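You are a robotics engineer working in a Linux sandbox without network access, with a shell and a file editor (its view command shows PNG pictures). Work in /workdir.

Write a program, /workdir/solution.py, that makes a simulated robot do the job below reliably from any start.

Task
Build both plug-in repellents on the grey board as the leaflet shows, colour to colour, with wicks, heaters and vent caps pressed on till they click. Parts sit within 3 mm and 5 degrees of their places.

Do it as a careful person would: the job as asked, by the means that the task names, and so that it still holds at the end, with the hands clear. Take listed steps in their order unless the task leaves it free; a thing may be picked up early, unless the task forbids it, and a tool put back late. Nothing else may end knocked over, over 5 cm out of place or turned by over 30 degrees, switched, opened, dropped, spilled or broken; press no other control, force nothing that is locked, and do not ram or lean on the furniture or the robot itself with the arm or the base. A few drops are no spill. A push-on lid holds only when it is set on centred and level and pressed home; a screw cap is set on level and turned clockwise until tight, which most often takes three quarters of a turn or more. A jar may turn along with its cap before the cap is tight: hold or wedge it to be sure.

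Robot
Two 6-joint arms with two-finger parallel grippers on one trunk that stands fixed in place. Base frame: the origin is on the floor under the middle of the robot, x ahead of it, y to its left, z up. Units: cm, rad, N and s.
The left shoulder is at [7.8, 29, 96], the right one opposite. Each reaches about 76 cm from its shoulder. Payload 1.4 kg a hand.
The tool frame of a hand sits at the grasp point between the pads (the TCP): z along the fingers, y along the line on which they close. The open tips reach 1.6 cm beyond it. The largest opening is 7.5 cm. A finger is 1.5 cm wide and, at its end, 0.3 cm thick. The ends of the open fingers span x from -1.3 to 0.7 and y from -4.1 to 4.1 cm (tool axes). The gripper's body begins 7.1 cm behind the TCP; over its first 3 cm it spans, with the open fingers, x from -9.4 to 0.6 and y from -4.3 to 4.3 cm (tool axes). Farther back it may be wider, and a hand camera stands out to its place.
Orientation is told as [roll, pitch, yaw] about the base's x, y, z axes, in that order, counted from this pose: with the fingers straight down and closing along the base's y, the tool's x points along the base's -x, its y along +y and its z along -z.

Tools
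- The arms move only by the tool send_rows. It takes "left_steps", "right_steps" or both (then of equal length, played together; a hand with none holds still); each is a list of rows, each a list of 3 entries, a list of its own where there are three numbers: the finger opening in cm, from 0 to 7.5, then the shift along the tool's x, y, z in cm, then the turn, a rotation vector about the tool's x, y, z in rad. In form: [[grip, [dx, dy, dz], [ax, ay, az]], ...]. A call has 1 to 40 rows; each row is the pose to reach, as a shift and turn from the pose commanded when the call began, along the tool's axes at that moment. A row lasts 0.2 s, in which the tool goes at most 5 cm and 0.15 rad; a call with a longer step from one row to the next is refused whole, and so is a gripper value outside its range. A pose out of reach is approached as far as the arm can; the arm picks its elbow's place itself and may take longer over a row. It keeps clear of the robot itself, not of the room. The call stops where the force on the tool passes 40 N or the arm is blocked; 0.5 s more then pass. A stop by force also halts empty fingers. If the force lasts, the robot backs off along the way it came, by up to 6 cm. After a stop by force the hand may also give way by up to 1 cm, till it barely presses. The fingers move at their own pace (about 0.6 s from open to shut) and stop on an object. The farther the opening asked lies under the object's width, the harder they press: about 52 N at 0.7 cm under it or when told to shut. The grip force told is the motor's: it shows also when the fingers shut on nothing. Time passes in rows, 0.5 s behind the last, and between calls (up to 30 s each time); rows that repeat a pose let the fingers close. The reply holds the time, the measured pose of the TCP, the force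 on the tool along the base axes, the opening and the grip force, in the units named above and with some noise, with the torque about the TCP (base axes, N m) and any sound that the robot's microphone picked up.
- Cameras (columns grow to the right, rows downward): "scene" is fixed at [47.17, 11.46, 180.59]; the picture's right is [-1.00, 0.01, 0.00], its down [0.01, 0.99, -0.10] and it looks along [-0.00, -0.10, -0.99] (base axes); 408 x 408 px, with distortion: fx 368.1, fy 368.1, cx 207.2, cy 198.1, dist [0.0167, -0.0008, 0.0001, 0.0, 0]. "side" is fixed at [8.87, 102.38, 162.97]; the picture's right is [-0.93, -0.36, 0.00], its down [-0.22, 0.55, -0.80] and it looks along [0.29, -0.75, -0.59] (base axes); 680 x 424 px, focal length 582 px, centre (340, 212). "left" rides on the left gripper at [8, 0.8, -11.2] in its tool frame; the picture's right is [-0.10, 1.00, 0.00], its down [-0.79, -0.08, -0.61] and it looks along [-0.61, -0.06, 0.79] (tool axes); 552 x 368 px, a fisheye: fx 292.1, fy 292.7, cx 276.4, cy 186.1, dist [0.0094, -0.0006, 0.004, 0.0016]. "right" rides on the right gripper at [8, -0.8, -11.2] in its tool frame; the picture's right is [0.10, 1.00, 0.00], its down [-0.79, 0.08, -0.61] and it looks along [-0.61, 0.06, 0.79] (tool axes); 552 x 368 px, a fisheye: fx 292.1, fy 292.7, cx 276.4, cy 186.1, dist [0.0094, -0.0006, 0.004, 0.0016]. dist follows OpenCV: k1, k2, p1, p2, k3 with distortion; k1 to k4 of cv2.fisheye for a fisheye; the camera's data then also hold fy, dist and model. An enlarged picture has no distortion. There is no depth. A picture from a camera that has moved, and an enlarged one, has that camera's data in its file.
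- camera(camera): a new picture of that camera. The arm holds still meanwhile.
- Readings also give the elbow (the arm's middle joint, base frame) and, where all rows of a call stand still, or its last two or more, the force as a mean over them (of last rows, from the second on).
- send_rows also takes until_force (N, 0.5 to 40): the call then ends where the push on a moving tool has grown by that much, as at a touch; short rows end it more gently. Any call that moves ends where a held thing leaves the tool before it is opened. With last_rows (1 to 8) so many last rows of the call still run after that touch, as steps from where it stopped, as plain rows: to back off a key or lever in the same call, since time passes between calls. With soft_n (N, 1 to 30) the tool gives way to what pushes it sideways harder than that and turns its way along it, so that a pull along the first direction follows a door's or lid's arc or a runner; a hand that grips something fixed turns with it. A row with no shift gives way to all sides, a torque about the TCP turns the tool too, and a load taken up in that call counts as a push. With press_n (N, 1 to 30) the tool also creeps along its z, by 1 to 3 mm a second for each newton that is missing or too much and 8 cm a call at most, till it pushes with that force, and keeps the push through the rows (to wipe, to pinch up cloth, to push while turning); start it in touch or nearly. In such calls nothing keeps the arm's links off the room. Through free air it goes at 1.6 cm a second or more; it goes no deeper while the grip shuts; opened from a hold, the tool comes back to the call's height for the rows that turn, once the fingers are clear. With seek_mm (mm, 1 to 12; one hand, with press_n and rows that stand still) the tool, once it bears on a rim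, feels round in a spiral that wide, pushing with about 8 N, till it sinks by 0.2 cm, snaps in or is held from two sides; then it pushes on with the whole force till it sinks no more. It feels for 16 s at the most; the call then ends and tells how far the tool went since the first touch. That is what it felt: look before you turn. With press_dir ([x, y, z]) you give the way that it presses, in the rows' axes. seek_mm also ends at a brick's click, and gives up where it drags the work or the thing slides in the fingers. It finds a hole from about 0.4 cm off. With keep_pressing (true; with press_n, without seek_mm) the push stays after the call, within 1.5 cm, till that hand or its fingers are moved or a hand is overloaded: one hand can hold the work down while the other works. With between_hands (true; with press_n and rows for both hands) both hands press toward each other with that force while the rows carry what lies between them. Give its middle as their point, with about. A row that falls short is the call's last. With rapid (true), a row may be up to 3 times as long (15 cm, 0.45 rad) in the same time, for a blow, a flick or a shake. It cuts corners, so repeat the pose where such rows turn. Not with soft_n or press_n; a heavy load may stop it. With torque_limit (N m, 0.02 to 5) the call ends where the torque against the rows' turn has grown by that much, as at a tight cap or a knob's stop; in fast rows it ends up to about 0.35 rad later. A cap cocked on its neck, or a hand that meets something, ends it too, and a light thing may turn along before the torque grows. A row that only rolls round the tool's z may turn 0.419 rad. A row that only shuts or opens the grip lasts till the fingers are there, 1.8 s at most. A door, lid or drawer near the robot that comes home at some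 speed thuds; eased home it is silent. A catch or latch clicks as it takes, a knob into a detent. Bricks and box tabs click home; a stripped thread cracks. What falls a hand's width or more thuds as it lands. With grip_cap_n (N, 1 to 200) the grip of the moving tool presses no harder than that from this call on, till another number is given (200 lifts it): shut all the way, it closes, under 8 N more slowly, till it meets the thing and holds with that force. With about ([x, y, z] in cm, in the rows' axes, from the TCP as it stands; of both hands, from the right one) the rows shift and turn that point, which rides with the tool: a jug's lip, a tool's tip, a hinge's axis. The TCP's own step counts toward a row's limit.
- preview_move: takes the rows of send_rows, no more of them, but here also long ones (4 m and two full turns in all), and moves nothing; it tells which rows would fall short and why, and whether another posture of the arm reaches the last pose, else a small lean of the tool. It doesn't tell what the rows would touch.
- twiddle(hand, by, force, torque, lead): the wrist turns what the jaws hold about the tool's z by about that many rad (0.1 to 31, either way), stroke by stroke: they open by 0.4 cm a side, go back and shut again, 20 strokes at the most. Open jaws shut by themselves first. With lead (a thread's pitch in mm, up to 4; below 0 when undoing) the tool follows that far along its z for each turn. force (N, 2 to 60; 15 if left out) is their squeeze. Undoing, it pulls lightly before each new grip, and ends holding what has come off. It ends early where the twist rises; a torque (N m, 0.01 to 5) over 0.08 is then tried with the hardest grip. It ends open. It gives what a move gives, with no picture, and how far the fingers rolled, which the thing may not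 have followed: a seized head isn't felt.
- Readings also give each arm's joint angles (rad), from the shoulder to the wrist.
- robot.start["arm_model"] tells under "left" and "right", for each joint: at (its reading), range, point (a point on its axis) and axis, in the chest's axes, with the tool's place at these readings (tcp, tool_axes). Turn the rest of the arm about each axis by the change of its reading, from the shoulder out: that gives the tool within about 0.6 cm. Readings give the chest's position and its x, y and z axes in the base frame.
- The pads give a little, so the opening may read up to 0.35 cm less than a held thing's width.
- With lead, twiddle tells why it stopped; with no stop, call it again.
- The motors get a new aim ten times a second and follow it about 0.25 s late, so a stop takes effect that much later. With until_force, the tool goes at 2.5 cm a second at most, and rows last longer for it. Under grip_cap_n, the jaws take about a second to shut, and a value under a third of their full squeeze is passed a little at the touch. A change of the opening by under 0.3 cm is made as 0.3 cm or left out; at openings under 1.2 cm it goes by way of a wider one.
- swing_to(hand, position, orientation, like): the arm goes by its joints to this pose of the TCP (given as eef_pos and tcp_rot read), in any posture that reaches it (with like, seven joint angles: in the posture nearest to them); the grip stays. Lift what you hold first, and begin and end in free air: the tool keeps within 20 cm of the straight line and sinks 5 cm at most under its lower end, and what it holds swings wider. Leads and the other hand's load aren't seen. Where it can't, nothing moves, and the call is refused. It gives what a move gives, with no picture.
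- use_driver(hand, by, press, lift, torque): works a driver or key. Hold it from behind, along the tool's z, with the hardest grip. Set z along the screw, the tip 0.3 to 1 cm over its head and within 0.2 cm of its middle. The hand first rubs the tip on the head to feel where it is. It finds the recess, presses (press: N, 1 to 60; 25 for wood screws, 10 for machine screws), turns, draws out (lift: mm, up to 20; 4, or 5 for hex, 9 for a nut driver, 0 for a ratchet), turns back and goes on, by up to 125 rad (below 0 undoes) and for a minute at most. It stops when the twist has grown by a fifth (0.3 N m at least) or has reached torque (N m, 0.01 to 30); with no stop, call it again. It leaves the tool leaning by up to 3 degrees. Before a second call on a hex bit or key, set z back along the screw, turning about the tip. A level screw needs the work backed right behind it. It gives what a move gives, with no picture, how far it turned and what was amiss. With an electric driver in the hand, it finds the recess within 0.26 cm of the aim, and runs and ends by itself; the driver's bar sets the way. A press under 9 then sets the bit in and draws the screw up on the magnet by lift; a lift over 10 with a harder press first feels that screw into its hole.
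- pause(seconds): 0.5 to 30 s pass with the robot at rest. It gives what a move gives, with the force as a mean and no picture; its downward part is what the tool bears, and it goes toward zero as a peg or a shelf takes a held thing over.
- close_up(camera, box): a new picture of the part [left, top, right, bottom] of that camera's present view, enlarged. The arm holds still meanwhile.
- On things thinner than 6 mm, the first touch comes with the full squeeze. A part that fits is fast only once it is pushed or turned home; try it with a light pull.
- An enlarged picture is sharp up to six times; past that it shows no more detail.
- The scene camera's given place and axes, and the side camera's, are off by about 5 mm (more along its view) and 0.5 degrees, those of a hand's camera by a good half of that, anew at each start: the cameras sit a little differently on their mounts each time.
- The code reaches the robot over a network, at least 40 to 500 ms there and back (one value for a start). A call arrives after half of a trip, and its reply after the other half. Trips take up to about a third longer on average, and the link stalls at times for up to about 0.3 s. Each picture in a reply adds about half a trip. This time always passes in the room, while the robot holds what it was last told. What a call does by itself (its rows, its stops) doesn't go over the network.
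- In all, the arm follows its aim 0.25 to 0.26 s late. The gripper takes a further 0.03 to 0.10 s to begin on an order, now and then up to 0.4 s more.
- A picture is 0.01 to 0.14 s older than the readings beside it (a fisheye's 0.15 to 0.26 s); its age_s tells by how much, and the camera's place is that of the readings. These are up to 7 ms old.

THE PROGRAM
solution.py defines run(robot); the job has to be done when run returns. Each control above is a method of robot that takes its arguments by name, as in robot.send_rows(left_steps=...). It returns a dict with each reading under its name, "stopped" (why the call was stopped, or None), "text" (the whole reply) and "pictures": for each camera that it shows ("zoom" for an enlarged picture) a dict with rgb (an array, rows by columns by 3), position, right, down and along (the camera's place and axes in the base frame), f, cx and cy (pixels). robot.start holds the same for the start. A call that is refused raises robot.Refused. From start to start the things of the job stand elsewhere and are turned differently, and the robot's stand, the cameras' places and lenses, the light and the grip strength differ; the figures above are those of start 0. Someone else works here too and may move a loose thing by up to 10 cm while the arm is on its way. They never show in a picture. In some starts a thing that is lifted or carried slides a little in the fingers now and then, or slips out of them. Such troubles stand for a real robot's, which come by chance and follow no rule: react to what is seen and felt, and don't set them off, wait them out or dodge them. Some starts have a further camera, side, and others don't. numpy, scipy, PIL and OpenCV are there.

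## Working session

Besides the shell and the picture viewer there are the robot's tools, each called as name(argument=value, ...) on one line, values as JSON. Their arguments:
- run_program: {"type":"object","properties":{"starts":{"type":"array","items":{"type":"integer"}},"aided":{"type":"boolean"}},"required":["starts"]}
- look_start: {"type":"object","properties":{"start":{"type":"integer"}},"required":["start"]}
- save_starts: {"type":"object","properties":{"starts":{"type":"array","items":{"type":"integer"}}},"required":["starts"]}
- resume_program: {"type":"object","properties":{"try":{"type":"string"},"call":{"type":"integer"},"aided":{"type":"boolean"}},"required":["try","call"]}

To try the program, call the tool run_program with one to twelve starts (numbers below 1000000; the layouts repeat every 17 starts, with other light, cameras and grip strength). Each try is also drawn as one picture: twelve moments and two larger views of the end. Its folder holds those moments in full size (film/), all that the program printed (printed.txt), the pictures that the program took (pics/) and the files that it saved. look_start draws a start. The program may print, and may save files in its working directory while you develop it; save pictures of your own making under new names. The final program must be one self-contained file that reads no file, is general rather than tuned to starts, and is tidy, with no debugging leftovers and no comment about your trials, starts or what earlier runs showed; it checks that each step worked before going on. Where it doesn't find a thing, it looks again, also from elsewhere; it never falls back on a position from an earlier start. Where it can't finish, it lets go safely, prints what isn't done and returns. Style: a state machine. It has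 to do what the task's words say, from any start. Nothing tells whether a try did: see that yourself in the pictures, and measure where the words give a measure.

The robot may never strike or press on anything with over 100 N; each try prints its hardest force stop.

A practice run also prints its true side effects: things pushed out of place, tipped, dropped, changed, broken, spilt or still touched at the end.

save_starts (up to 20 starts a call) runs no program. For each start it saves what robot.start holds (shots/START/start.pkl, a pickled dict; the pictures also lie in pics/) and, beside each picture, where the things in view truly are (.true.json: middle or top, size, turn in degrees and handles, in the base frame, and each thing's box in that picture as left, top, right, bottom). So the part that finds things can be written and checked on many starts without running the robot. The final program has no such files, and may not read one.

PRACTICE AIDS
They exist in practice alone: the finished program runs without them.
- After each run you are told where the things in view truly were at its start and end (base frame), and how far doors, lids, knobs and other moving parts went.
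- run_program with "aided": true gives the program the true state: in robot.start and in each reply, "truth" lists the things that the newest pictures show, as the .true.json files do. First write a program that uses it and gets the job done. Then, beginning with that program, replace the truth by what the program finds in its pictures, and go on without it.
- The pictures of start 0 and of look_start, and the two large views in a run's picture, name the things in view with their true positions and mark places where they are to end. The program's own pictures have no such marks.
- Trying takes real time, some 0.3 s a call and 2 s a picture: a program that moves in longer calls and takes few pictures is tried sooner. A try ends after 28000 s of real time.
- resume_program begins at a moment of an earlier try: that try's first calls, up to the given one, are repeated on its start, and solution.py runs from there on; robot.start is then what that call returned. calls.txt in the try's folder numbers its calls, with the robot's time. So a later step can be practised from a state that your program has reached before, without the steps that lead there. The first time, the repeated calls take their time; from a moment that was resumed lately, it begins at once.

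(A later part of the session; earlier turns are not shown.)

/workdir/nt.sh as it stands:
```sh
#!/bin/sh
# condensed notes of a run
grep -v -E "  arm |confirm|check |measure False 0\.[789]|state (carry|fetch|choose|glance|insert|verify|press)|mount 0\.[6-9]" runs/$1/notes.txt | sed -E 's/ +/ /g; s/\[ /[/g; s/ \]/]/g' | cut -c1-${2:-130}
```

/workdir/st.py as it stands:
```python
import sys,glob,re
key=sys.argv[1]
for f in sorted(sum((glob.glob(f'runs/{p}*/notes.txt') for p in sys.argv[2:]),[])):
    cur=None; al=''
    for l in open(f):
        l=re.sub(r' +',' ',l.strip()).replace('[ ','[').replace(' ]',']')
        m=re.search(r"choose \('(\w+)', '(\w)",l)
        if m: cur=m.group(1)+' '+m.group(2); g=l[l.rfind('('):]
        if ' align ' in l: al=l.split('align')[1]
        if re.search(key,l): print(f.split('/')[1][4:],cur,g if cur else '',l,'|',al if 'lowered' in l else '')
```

```bash
cd /workdir && for s in 69 80 96 115; do echo == $s; grep -B3 -A1 "held thing left" runs/025_start$s/log.txt | sed -E 's/ +/ /g; s/; the commanded pose is now the measured one//' | cut -c1-330; done; python3 st.py 'held' 025 | awk '{print}' | grep -vE "held \[-?0\.[0-2][0-9]* -?0\.[0-9]* -?0\.[0-2]?[0-9]*\] \[-?[0-2]\.[0-9]* -?[0-2]\.[0-9]* " | cut -c1-150
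```

```text
== 69
[115 191.1] r n3 g4.1 [-0.46 -0.14 0.94] [ 0.01 -0. -0. ] {'until_force': 15} -> [ 39.47 -14.94 76.11] q[ 0.67 0.92 0. 1.54 0.92 1.91 -0.98] F[-0.7 -2. -0.2] gap 4.08 0.1 {}
[116 192.9] r n1 g0.0 [0. 0. 0.] [ 0. -0. -0.] {'grip_cap_n': 30} -> [ 39.61 -14.95 76.04] q[ 0.67 0.92 0. 1.54 0.92 1.91 -0.98] F[0.46 0.8 0.43] gap 2.21 27.1 {}
[117 194.6] r n5 g0.0 [ 2.19 0.06 -5.04] [-0. -0. 0.] {} -> [ 39.42 -15. 81.3 ] q[ 0.67 0.8 0. 1.52 1.05 1.91 -0.98] F[ 0.7 -0.3 -0.8] gap 2.21 27.9 {}
[118 197.3] r n20 g0.0 [-18.63 -14.39 -15.19] [ 0.37 -1.41 1.11] {} -> [43.38 -8.13 87.24] q[ 0.69 0.66 0. 1.42 0.91 1.84 -0.67] F[2.4 1.5 0.2] gap 0.0 46.0 {'stopped': 'stopped in row 8 (right hand): the held thing left the tool', 'heard': 'thud', 'stopped in row 8 (right hand)': 'the held thing left the tool; the commanded pos
[119 198.6] r n3 g0.0 [ 0.22 0.13 -3.49] [-0. 0. 0.] {} -> [42.3 -8.11 90.38] q[ 0.71 0.6 0. 1.38 1. 1.83 -0.66] F[-0.6 -0.9 -0.8] gap 0.0 45.3 {}
== 80
[93 156.7] l n3 g4.1 [-0.29 0. 1.14] [0. 0. 0.] {'until_force': 15} -> [37.11 19.99 75.77] q[ 0.5 0.71 0. 1.86 0.68 1.74 -0.87] F[-0.4 0.2 0.4] gap 4.1 0.1 {}
[94 158.5] l n1 g0.0 [-0. 0. -0.] [ 0. -0. 0.] {'grip_cap_n': 30} -> [37.09 19.97 75.76] q[ 0.5 0.72 0. 1.86 0.68 1.74 -0.87] F[0.04 0.12 0.73] gap 2.21 26.5 {}
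[95 160.3] l n5 g0.0 [ 1.11 0.09 -5.39] [-0. 0. 0.] {} -> [37.02 20.04 80.95] q[ 0.5 0.59 0. 1.82 0.85 1.74 -0.87] F[ 0.2 0.1 -1.1] gap 2.21 25.6 {}
[96 163.7] l n19 g0.0 [-17.86 11.39 -11.86] [-0.35 -1.44 -0.93] {} -> [44.16 10.65 83.36] q[ 0.51 0.34 0. 2.23 -0.2 1.62 -0.22] F[0.1 0.6 0.8] gap 0.0 4.3 {'stopped': 'stopped in row 12 (left hand): the held thing left the tool', 'stopped in row 12 (left hand)': 'the held thing left the tool; the commanded pose is now the measur
[97 165.1] l n3 g0.0 [-2.34 -0.56 -2.54] [ 0. 0. -0.] {} -> [43.42 9.65 86.47] q[ 0.55 0.26 0. 2.19 -0.07 1.64 -0.2 ] F[ 0.2 0. -0.7] gap 0.0 4.6 {}
--
[106 189.0] l n1 g1.7 [0.25 0.04 0.13] [0. 0.01 0.02] {'until_force': 15} -> [42.41 4.7 76.36] q[ 0.41 0.74 0. 1.85 0.33 0.77 -1.77] F[-3.3 9.5 18.6] gap 1.7 0.1 {}
[107 190.4] l n3 g1.7 [ 0.47 -0.02 0.37] [-0. 0.01 0.01] {} -> [42.38 4.66 76.21] q[ 0.41 0.75 0. 1.84 0.34 0.77 -1.77] F[-4.8 13.8 27.1] gap 1.7 1.0 {}
[108 192.5] l n1 g0.0 [-0. 0. -0.] [-0. 0. -0.] {'grip_cap_n': 30} -> [42.79 3.91 76.2 ] q[ 0.41 0.76 0. 1.85 0.29 0.75 -1.79] F[-2.99 8.51 20.72] gap 0.5 31.9 {}
[109 193.9] l n5 g0.0 [-3.49 2.18 -3.65] [ 0. -0. -0.] {} -> [43.07 4.41 78.72] q[ 0.42 0.67 0. 1.84 0.37 0.83 -1.79] F[ 0.6 -0.7 -1.4] gap 0.0 40.5 {'stopped': 'stopped in row 4 (left hand): the held thing left the tool', 'stopped in row 4 (left hand)': 'the held thing left the tool; the commanded pose is now the measured one'}
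[110 195.3] l n3 g0.0 [-2.15 0.71 -2.67] [-0. 0. 0.] {} -> [42.54 4.84 82.04] q[ 0.42 0.58 0. 1.85 0.46 0.83 -1.8 ] F[ 0.5 0. -0.8] gap 0.0 40.9 {}
== 96
[115 264.8] r n3 g4.1 [-0.55 -0.06 0.97] [ 0.01 -0.01 -0.01] {'until_force': 15} -> [23.96 -5.48 76.31] q[0.57 0.59 0. 2.21 0.39 1.13 1.33] F[ 0.1 -0.2 -0.1] gap 4.07 0.1 {}
[116 266.3] r n1 g0.0 [ 0. 0. -0.] [-0. -0. -0.] {'grip_cap_n': 30} -> [24.07 -5.57 76.24] q[0.57 0.59 0. 2.21 0.39 1.14 1.33] F[-0.07 -0.28 0.86] gap 2.2 25.9 {}
[117 267.9] r n5 g0.0 [ 2.31 0.28 -4.98] [0. 0. 0.] {} -> [23.93 -5.65 81.54] q[0.57 0.42 0. 2.19 0.59 1.14 1.33] F[1. 0.3 0.2] gap 2.2 26.0 {}
[118 269.7] r n22 g0.0 [ 4.17 34.12 -4.67] [-0.64 -1.16 -1.6 ] {} -> [26.41 -3.56 90.72] q[0.61 0.24 0. 1.96 0.86 1.19 1.21] F[0. 0.9 0.2] gap 0.65 0.0 {'stopped': 'stopped in row 6 (right hand): the held thing left the tool', 'heard': 'thud', 'stopped in row 6 (right hand)': 'the held thing left the tool; the commanded pose is 
[119 270.9] r n3 g0.0 [ 1.12 0.72 -3.24] [-0. 0. 0.] {} -> [26.35 -3.58 94.14] q[0.61 0.2 0. 1.87 0.99 1.19 1.21] F[ 0.1 0.7 -0.1] gap 0.0 6.2 {}
--
[130 300.1] r n21 g0.0 [ 1.98 33.4 -5.25] [-0.61 -1.18 -1.58] {} -> [46.73 19.5 89.26] q[ 0.88 0.81 0. 1.48 -0.33 1.59 0.11] F[-0.3 -0.4 0.8] gap 2.2 26.1 {}
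[134 307.0] r n4 g0.0 [ 0.54 -0.81 1.04] [ 0.02 0.05 -0.02] {} -> [47.74 19.59 88.27] q[ 0.87 0.86 0. 1.39 -0.24 1.59 0.08] F[ 0.3 -0.5 0.7] gap 2.2 26.3 {}
[138 313.0] r n3 g0.0 [-0.08 -0.27 -0.1 ] [-0. -0. 0.] {} -> [47.94 19.42 88.41] q[ 0.87 0.86 0. 1.39 -0.24 1.59 0.08] F[ 0.4 -0.7 0.2] gap 2.2 25.4 {}
[142 321.4] r n10 g0.0 [ 3.88 -0.24 1.71] [-0. -0. 0.] {'until_force': 8} -> [48.03 19.61 84.69] q[ 0.87 0.94 0. 1.43 -0.39 1.59 0.08] F[-2.5 -1.7 2.2] gap 0.58 36.5 {'stopped': 'stopped in row 10 (right hand): the held thing left the tool', 'stopped in row 10 (right hand)': 'the held thing left the tool; the commanded pose is n
[143 323.0] r n3 g0.0 [-3.2 0.23 -1.39] [ 0. -0. -0.] {} -> [48.04 19.52 87.93] q[ 0.87 0.87 0. 1.41 -0.31 1.59 0.08] F[ 0. 0. -1.1] gap 0.58 26.7 {}
== 115
[43 100.7] r n3 g5.3 [0.85 0.06 0.71] [-0. 0. -0.] {'until_force': 15} -> [ 51.27 -31.1 76.71] q[ 0.1 0.67 0. 1.95 -0.03 2.06 0.65] F[0.7 0.9 0.8] gap 5.29 0.1 {}
[44 102.4] r n1 g0.0 [0. 0. 0.] [-0. -0. -0.] {'grip_cap_n': 30} -> [ 51.32 -31.08 76.61] q[ 0.1 0.67 0. 1.95 -0.03 2.06 0.65] F[-0.37 -0.16 0.25] gap 3.37 27.7 {}
[45 104.2] r n5 g0.0 [-3.61 0. -4.15] [ 0. 0. -0.] {} -> [ 51.27 -31.16 81.81] q[0.09 0.54 0. 1.91 0.15 2.06 0.65] F[-0.2 0.1 -1. ] gap 3.37 27.0 {}
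[46 106.0] r n14 g0.0 [ 16.29 23.99 -17.6 ] [-0.15 -0. -0.17] {} -> [ 47.28 -28.52 88.06] q[0.17 0.29 0. 1.98 0.34 2.08 0.7 ] F[0. 0.9 0.1] gap 1.01 0.0 {'stopped': 'stopped in row 4 (right hand): the held thing left the tool', 'stopped in row 4 (right hand)': 'the held thing left the tool; the commanded pose is now the measured
[47 107.3] r n3 g0.0 [-2.28 0.02 -2.65] [-0. -0. 0.] {} -> [ 47.24 -28.58 91.43] q[0.17 0.24 0. 1.91 0.47 2.08 0.7 ] F[-0.6 0.1 -1.7] gap 0.0 32.0 {}
start115 bottle b ('right', 3.5, True) [73 166s 641] held [0.42 0.01 0.41] [-0.02 -2.14 -0.01] | 
start115 bottle b ('right', 3.5, True) [75 169s 658] held [0. -0.02 0.01] [0.09 0.23 -0.17] | 
start115 wick o ('left', 2.3, True) [132 286s 1097] held [0. 0. -0.01] [-0. 0.03 0.01] | 
start115 heater b ('left', 3.6, True) [157 327s 1257] held [-0. -0. 0.] [0.03 -0.01 0.07] | 
start115 heater o ('left', 5.0, True) [182 372s 1450] sought [1.11 -0.78 1.32] [-0.06 0.16 6.11] stopped in row 4 (left hand): it sank and bears again
start115 heater o ('left', 5.0, True) [186 376s 1475] held [0. 0. 0.01] [-0.03 0.05 0.06] | 
start115 heater o ('left', 5.0, True) [190 397s 1614] held [-0.17 -0. -0.11] [-0.33 -5.5 0.64] | 
start115 heater o ('left', 5.0, True) [192 399s 1634] held [-0.1 -0. -0.09] [-0.16 -3.91 0.27] | 
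start115 heater o ('left', 5.0, True) [194 402s 1649] held [-0. -0. 0.] [-0.02 -0.04 0.04] | 
start115 heater o ('left', 5.0, True) [203 431s 1837] held [-0.07 -0. -0.09] [0.1 -3.83 -0.14] | 
start115 heater o ('left', 3.6, True) [220 465s 1947] held [-0. 0. -0.] [-0.02 -0.03 0.03] | 
start115 cap o ('left', 4.2, True) [279 604s 2616] sought [-0.2 -0.28 0.23] [-0.52 -0.13 7.78] stopped in row 4 (left hand): it sank and bears again, 
start129 wick o ('right', 2.3, False) [119 248s 950] held [-0.7 0.01 0.33] [0.03 1.24 0.85] | 
start129 wick o ('right', 2.3, True) [138 284s 1103] held [0.23 -0.04 -0.04] [0.16 -4.33 -0.73] | 
start129 heater o ('left', 3.6, True) [187 392s 1479] held [-0. 0.01 0.] [-0.01 -0.03 -0.35] | 
start129 heater b ('right', 5.0, True) [212 444s 1652] held [-0.21 0.02 -0.17] [0.22 -4.92 -0.53] | 
start129 heater b ('right', 5.0, True) [236 491s 1813] held [0. 0.01 0.01] [-0.05 0.11 0.07] | 
start69 wick b ('right', 2.3, True) [105 169s 640] held [-1.06 0. -0.35] [0.02 11.74 0.01] | 
start70 bottle o ('left', 3.5, True) [25 40s 141] held [0. 0. 0.15] [0.2 0.96 -0.17] | 
start70 bottle b ('right', 3.5, True) [44 70s 261] held [-0.35 0.01 0.09] [-0.28 0.6 0.22] | 
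start70 bottle b ('right', 3.5, True) [50 92s 402] held [-0. 0. -0.02] [0.03 -0.62 -0.02] | 
start70 wick b ('right', 2.3, True) [79 138s 572] held [0. 0. 0.] [-0. -0.04 0.] | 
start70 wick b ('right', 2.3, True) [82 140s 585] held [0. -0. -0.01] [0. 0.07 -0.01] | 
start70 wick o ('left', 2.3, True) [109 188s 738] held [-0. -0. 0.] [0. -0.04 0.] | 
start70 heater o ('left', 3.6, True) [135 227s 886] held [-0. 0.01 -0.] [-0.1 -0.01 -0.21] | 
start70 heater b ('right', 3.6, True) [159 267s 1026] held [-0. 0. 0.] [-0.04 0.02 -0.08] | 
start70 cap b ('left', 4.2, True) [205 338s 1283] held [-0. 0. -0.01] [-0.02 -0.02 0.01] | 
start75 bottle b ('right', 3.5, True) [25 44s 171] held [-0. 0.01 0.02] [-0.05 0.57 0.02] | 
start75 bottle o ('left', 3.5, True) [42 75s 293] held [0. 0. 0.01] [0. 0.29 -0.01] | 
start75 heater b ('right', 3.6, True) [126 218s 824] held [0. 0. -0.] [-0.02 -0.03 0.02] | 
start75 heater o ('left', 3.6, True) [150 262s 994] held [-0. 0.01 -0.] [-0.13 -0.08 -0.1] | 
start75 heater o ('left', 3.6, True) [152 264s 1004] held [0. 0.01 0.] [-0.08 0.02 -0.11] | 
start80 bottle b ('left', 3.5, True) [42 71s 262] held [0. 0. -0.01] [-0.03 0.02 0.03] | 
start80 wick o ('left', 2.3, True) [59 98s 374] held [-0. -0. 0.01] [0.01 0.04 0.02] | 
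start80 wick b ('left', 2.3, True) [125 228s 780] held [0.04 -0.02 0.25] [0.34 -14.51 -0.95] | 
start80 wick b ('left', 2.3, True) [128 233s 803] held [0. 0. 0.] [-0.01 0.17 0.03] | 
start80 heater o ('left', 3.6, True) [153 272s 951] held [-0. 0. 0.] [-0.04 -0.03 0.01] | 
start80 heater b ('right', 3.6, True) [180 319s 1110] held [0. 0. 0.] [-0.03 -0.01 0.04] | 
start80 heater b ('right', 3.6, True) [182 321s 1120] held [0. -0. 0.] [0.01 0.04 -0.01] | 
start80 cap b ('right', 4.2, True) [205 360s 1263] held [-0. -0. 0.] [0. 0.03 0.01] | 
start80 cap o ('left', 4.2, True) [228 404s 1407] held [0. 0. -0.01] [-0.07 -0.01 0.05] | 
start93 bottle o ('left', 3.5, True) [44 80s 325] held [-0.31 0.01 0.12] [0.15 0.46 -0.2] | 
start93 wick o ('left', 2.3, True) [63 117s 494] held [0. 0. -0.01] [-0. -0.01 -0.] | 
start93 wick b ('right', 2.3, True) [105 218s 880] held [-0.76 0.01 -0.49] [0.07 0.42 0.57] | 
start93 heater b ('left', 5.0, True) [151 302s 1200] held [-0. 0. 0.] [0.02 0.03 -0.02] | 
start93 cap b ('left', 4.2, True) [216 435s 1697] held [-0. 0. 0.] [0.07 0.06 -0.03] | 
start93 cap o ('left', 4.2, True) [252 523s 2078] held [0. 0.02 -0.06] [-0.02 0.02 0.01] | 
start93 cap o ('left', 4.2, True) [256 548s 2224] held [0.01 -0.02 0.01] [0.09 3.61 -0.15] | 
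start96 bottle b ('left', 1.55, True) [27 42s 177] held [0. -0. 0.02] [-0.02 0.32 0.06] | 
start96 bottle o ('right', 1.55, True) [56 100s 488] held [-0.67 -0.01 0.46] [0.06 -16.66 -0.11] | 
start96 bottle o ('left', 3.5, True) [80 160s 745] held [-0. -0. -0.01] [0.05 -0.79 -0.04] | 
start96 wick b ('right', 2.3, True) [133 300s 1251] held [-0.01 0.02 -0.05] [-0.21 -3.29 0.79] | 
start96 wick b ('right', 2.3, True) [141 313s 1326] held [-0. 0. 0.] [0.01 0.03 -0.03] | 
start96 wick b ('right', 2.3, True) [145 333s 1390] held [1.5 -0.01 0.48] [0.26 1.64 -0.71] | 
start96 wick o ('right', 2.3, True) [167 376s 1558] held [-0.88 0.01 -0.4] [-0.14 0.17 0.66] | 
```

```bash
cd /workdir && for s in 80 115 129 93; do echo == $s; ./nt.sh 025_start$s 170 | grep -B6 -A8 TROUBLE | grep -v -E "support|state|align"; done
```

```text
== 80
[85 146s 530] choose ('wick', 'blue') [37. 19.47 75.15] [1.2] ('left', 2.3, True)
[87 149s 540] sight wick [0.74, 0.55] [-0.26 0.39 -0.71] [-5.55 -0.97 -0.71]
[89 152s 548] sight wick [0.93] [0.05 -0.08 -0.37] [-5.79 -0.95 0.58]
[91 153s 553] sight wick [0.91] [-0.06 -0.07 -0.12] [0.17 0.03 0.14]
[93 157s 561] down None [0.02 0.01 -0.07] [-0.4 0.2 0.4]
[94 158s 567] gripped 2.21 26.5 [-0.05 0. 0.06]
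[96 164s 585] TROUBLE the wick slipped in the fingers
[100 171s 611] choose ('wick', 'blue') [40.62 -0.32 75.15] [6.0] ('left', 0.7, True)
[102 182s 632] sight wick [0.43, 0.45] [1.25 1.45 -1.35] [3.15 4.66 -179.8]
[106 189s 649] down None [-0.16 -0.02 0.17] [-3.3 9.5 18.6]
[108 192s 660] gripped 0.5 31.9 [-0.34 0.68 0.45]
[109 194s 666] TROUBLE the wick slipped in the fingers
[114 202s 697] choose ('wick', 'blue') [35.53 -7.42 75.15] [1.6] ('left', 2.3, True)
[116 214s 718] sight wick [0.55, 0.63] [2.26 0.64 0.92] [-1.6 -0.84 179.45]
[120 220s 734] down None [-0.06 -0.02 0.17] [0.6 1.7 4.7]
[121 222s 740] gripped 2.21 31.0 [0.09 0.1 0.06]
[124 228s 774] sight board [0.76] [-0.27 0.3 -0.09] [5.7 4.51 1.68]
[125 228s 780] held [0.04 -0.02 0.25] [0.34 -14.51 -0.95]
== 115
[26 47s 193] lowered True [-0.04 -0.05 0.95] [-1.6 0.8 -0.7]
[27 65s 296] sought [-0.02 -0.15 0.02] [-2.21 2.36 8.04] None
[30 67s 309] sight board [0.86] [0.06 -0.03 0.16] [-0.08 -0.06 -0.07]
[30 67s 309] seated [-0.01 -0.04 0.14] [-0.05 -0.63 -0.] 0.1
[31 67s 313] choose ('bottle', 'blue') [43.78 -26.6 76.7] [1.2] ('right', 3.5, True)
[35 81s 355] sight bottle [0.05] [2.95 1.76 0.73] [-0.33 0.3 -0.16]
[35 81s 355] TROUBLE the bottle is not where it was
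[39 90s 384] choose ('bottle', 'blue') [50.7 -31.2 76.7] [1.7] ('right', 3.5, True)
[41 98s 402] sight bottle [0.82] [0.76 -0.12 -0.56] [0.19 0.12 0.01]
[43 101s 410] down None [0.02 0.05 0.02] [0.7 0.9 0.8]
[44 102s 416] gripped 3.37 27.7 [0.04 0.1 0.07]
[46 106s 432] TROUBLE the bottle slipped in the fingers
[47 107s 436] TROUBLE the bottle slipped in the fingers
[53 114s 471] choose ('bottle', 'blue') [47.84 -37.56 75.77] [31.1] ('right', 3.5, False)
[55 130s 505] sight bottle [0.72, 0.44] [-0.12 0.06 0.03] [0.4 0.19 -0.61]
[57 133s 514] down None [0.02 -0.05 0.05] [-0.5 1. 1.1]
[58 135s 520] gripped 3.44 26.6 [0.1 0.02 0.02]
--
[196 404s 1662] sight board [0.87] [0.07 0.09 0.] [-0.06 0.03 0.15]
[196 404s 1662] held [0.08 -0. -0.01] [0.28 0.81 -0.46]
[197 408s 1685] lowered True [0.99 -0.54 1.52] [-1.8 0.6 2.9]
[198 425s 1796] sought [0.51 -0.65 1.37] [-1.87 0.93 7.87] None
[199 426s 1804] TROUBLE the heater does not go in
[202 431s 1833] sight block [0.97] [0.26 -0.24 0.2] [-0.51 -0.36 -0.01]
[203 431s 1837] measure True 0.86
[203 431s 1837] held [-0.07 -0. -0.09] [0.1 -3.83 -0.14]
[205 436s 1860] set down [0.09 -0.04 0.09] [-1.32 0.94 2.1]
[210 446s 1886] choose ('heater', 'orange') [47.12 -9.11 79.7] [1.2] ('left', 3.6, True)
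== 129
[95 196s 774] measure True 0.43
[95 196s 774] measure True 0.28
[95 196s 774] held [0.01 -0. -0.04] [-0.21 -0.15 -0.33]
[97 202s 799] set down [-0. -0.07 0.43] [-1.28 2.51 3.16]
[99 205s 809] choose ('wick', 'orange') [34.51 -28.07 75.15] [1.7] ('right', 2.3, True)
[102 219s 850] sight wick [0.12, 0.11] [-0.15 -2.78 0.26] [-0.74 -0.12 -0.06]
[102 219s 850] TROUBLE the wick is not where it was
[107 226s 877] choose ('wick', 'orange') [34.6 -38.15 75.15] [6.1] ('right', 2.3, False)
[109 234s 895] sight wick [0.66, 0.59] [-0.14 0.04 -0.25] [-1.96 -0.47 5.01]
[111 237s 902] sight wick [0.84] [0.06 -0.24 -0.35] [-9.09 -3.03 0.65]
[113 238s 908] sight wick [0.87] [-0.08 -0.04 -0.12] [-0.86 -0.3 -0.34]
[115 241s 915] down None [0.06 -0.13 0.04] [0. 0. 1.]
[116 243s 921] gripped 2.16 30.7 [-0.22 0.05 -0.]
--
[212 444s 1652] sight board [0.66] [1.46 1.52 2.03] [2.95 -4.18 0.07]
[212 444s 1652] held [-0.21 0.02 -0.17] [0.22 -4.92 -0.53]
[214 451s 1680] sight block [0.16] [1.53 1.13 2.01] [-1.12 -2.17 1.44]
[214 451s 1680] TROUBLE the block is not where it was
[217 456s 1700] sight block [1.0] [-1.31 -1.05 -1.41] [-2. 1.52 0.61]
[218 456s 1704] measure True 0.72
[218 456s 1704] held [0.06 -0.01 -0.02] [0.01 0.42 0.02]
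[220 462s 1722] set down [0.38 0.57 -0.01] [-0.52 -0.73 2.62]
[226 470s 1748] choose ('heater', 'blue') [32.28 -0.78 79.7] [2.3] ('right', 5.0, True)
== 93
[92 183s 722] sight wick [0.73, 0.53] [0.36 1.95 -0.1] [-4.36 -2.56 0.91]
[94 185s 728] sight wick [0.88] [0. -0.22 -0.39] [-4.57 -2.75 -0.43]
[96 187s 733] sight wick [0.93] [-0.14 0.06 -0.08] [-0.05 -0.03 0.6]
[98 190s 740] down None [-0.03 -0.08 -0.16] [0.1 -0.2 0.5]
[99 192s 745] gripped 2.19 27.2 [-0.13 -0.05 0.11]
[102 199s 782] sight board [0.11] [0.09 -0.26 2.04] [0.08 -1.9 2.01]
[102 199s 782] TROUBLE the board is not where it was
[105 218s 880] measure True 0.75
[105 218s 880] held [-0.76 0.01 -0.49] [0.07 0.42 0.57]
[107 223s 905] set down [0.07 0.01 -0.6] [-0.81 0.11 4.1]
[113 233s 944] choose ('wick', 'blue') [34.2 -16.76 75.15] [1.5] ('left', 2.3, True)
[115 243s 967] sight wick [0.89, 0.49] [-0.04 -0.94 -0.12] [-0.42 -0.2 -0.]
```

```bash
cd /workdir/runs/025_start80 && grep -E "^\[(9[7-9]|10[0-2]|11[1-6]) " notes.txt | grep -v "state\|  arm" | cut -c1-150; ls pics | grep -E "^(09[89]|100|11[1-4])"; ls | grep -E "fit(102|116)"
```

```text
[99 171s 604] check board 0.72 [0. 0. 0.]
[99 171s 604] check block 0.78 [0. 0. 0.]
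[99 171s 604] check block 0.75 [0. 0. 0.]
[99 171s 604] check heater 0.83 [0. 0. 0.]
[99 171s 604] check heater 0.76 [0. 0. 0.]
[99 171s 604] check cap 0.83 [0. 0. 0.]
[99 171s 604] check cap 0.95 [0. 0. 0.]
[99 171s 604] check wick 0.48 gone
[100 171s 611] confirm wick 0.85 0.58 [40.62 -0.32 75.15]
[100 171s 611] choose ('wick', 'blue') [40.62 -0.32 75.15] [6.0] ('left', 0.7, True)
[102 182s 632] sight wick [0.43, 0.45] [ 1.25  1.45 -1.35] [   3.15    4.66 -179.8 ]
[112 202s 686] check board 0.72 [0. 0. 0.]
[112 202s 686] check block 0.77 [0. 0. 0.]
[112 202s 686] check block 0.75 [0. 0. 0.]
[112 202s 686] check heater 0.83 [0. 0. 0.]
[112 202s 686] check heater 0.76 [0. 0. 0.]
[112 202s 686] check cap 0.83 [0. 0. 0.]
[112 202s 686] check cap 0.95 [0. 0. 0.]
[113 202s 689] confirm wick 0.64 0.18 [34.57 -6.92 77.49]
[113 202s 689] check wick 0.55 gone
[114 202s 697] confirm wick 0.85 0.58 [35.53 -7.42 75.15]
[114 202s 697] choose ('wick', 'blue') [35.53 -7.42 75.15] [1.6] ('left', 2.3, True)
[116 214s 718] sight wick [0.55, 0.63] [2.26 0.64 0.92] [ -1.6   -0.84 179.45]
099_zoom.json
099_zoom.png
fit102_037_wick.jpg
fit102_038_wick.jpg
fit116_039_wick.jpg
fit116_040_wick.jpg
```

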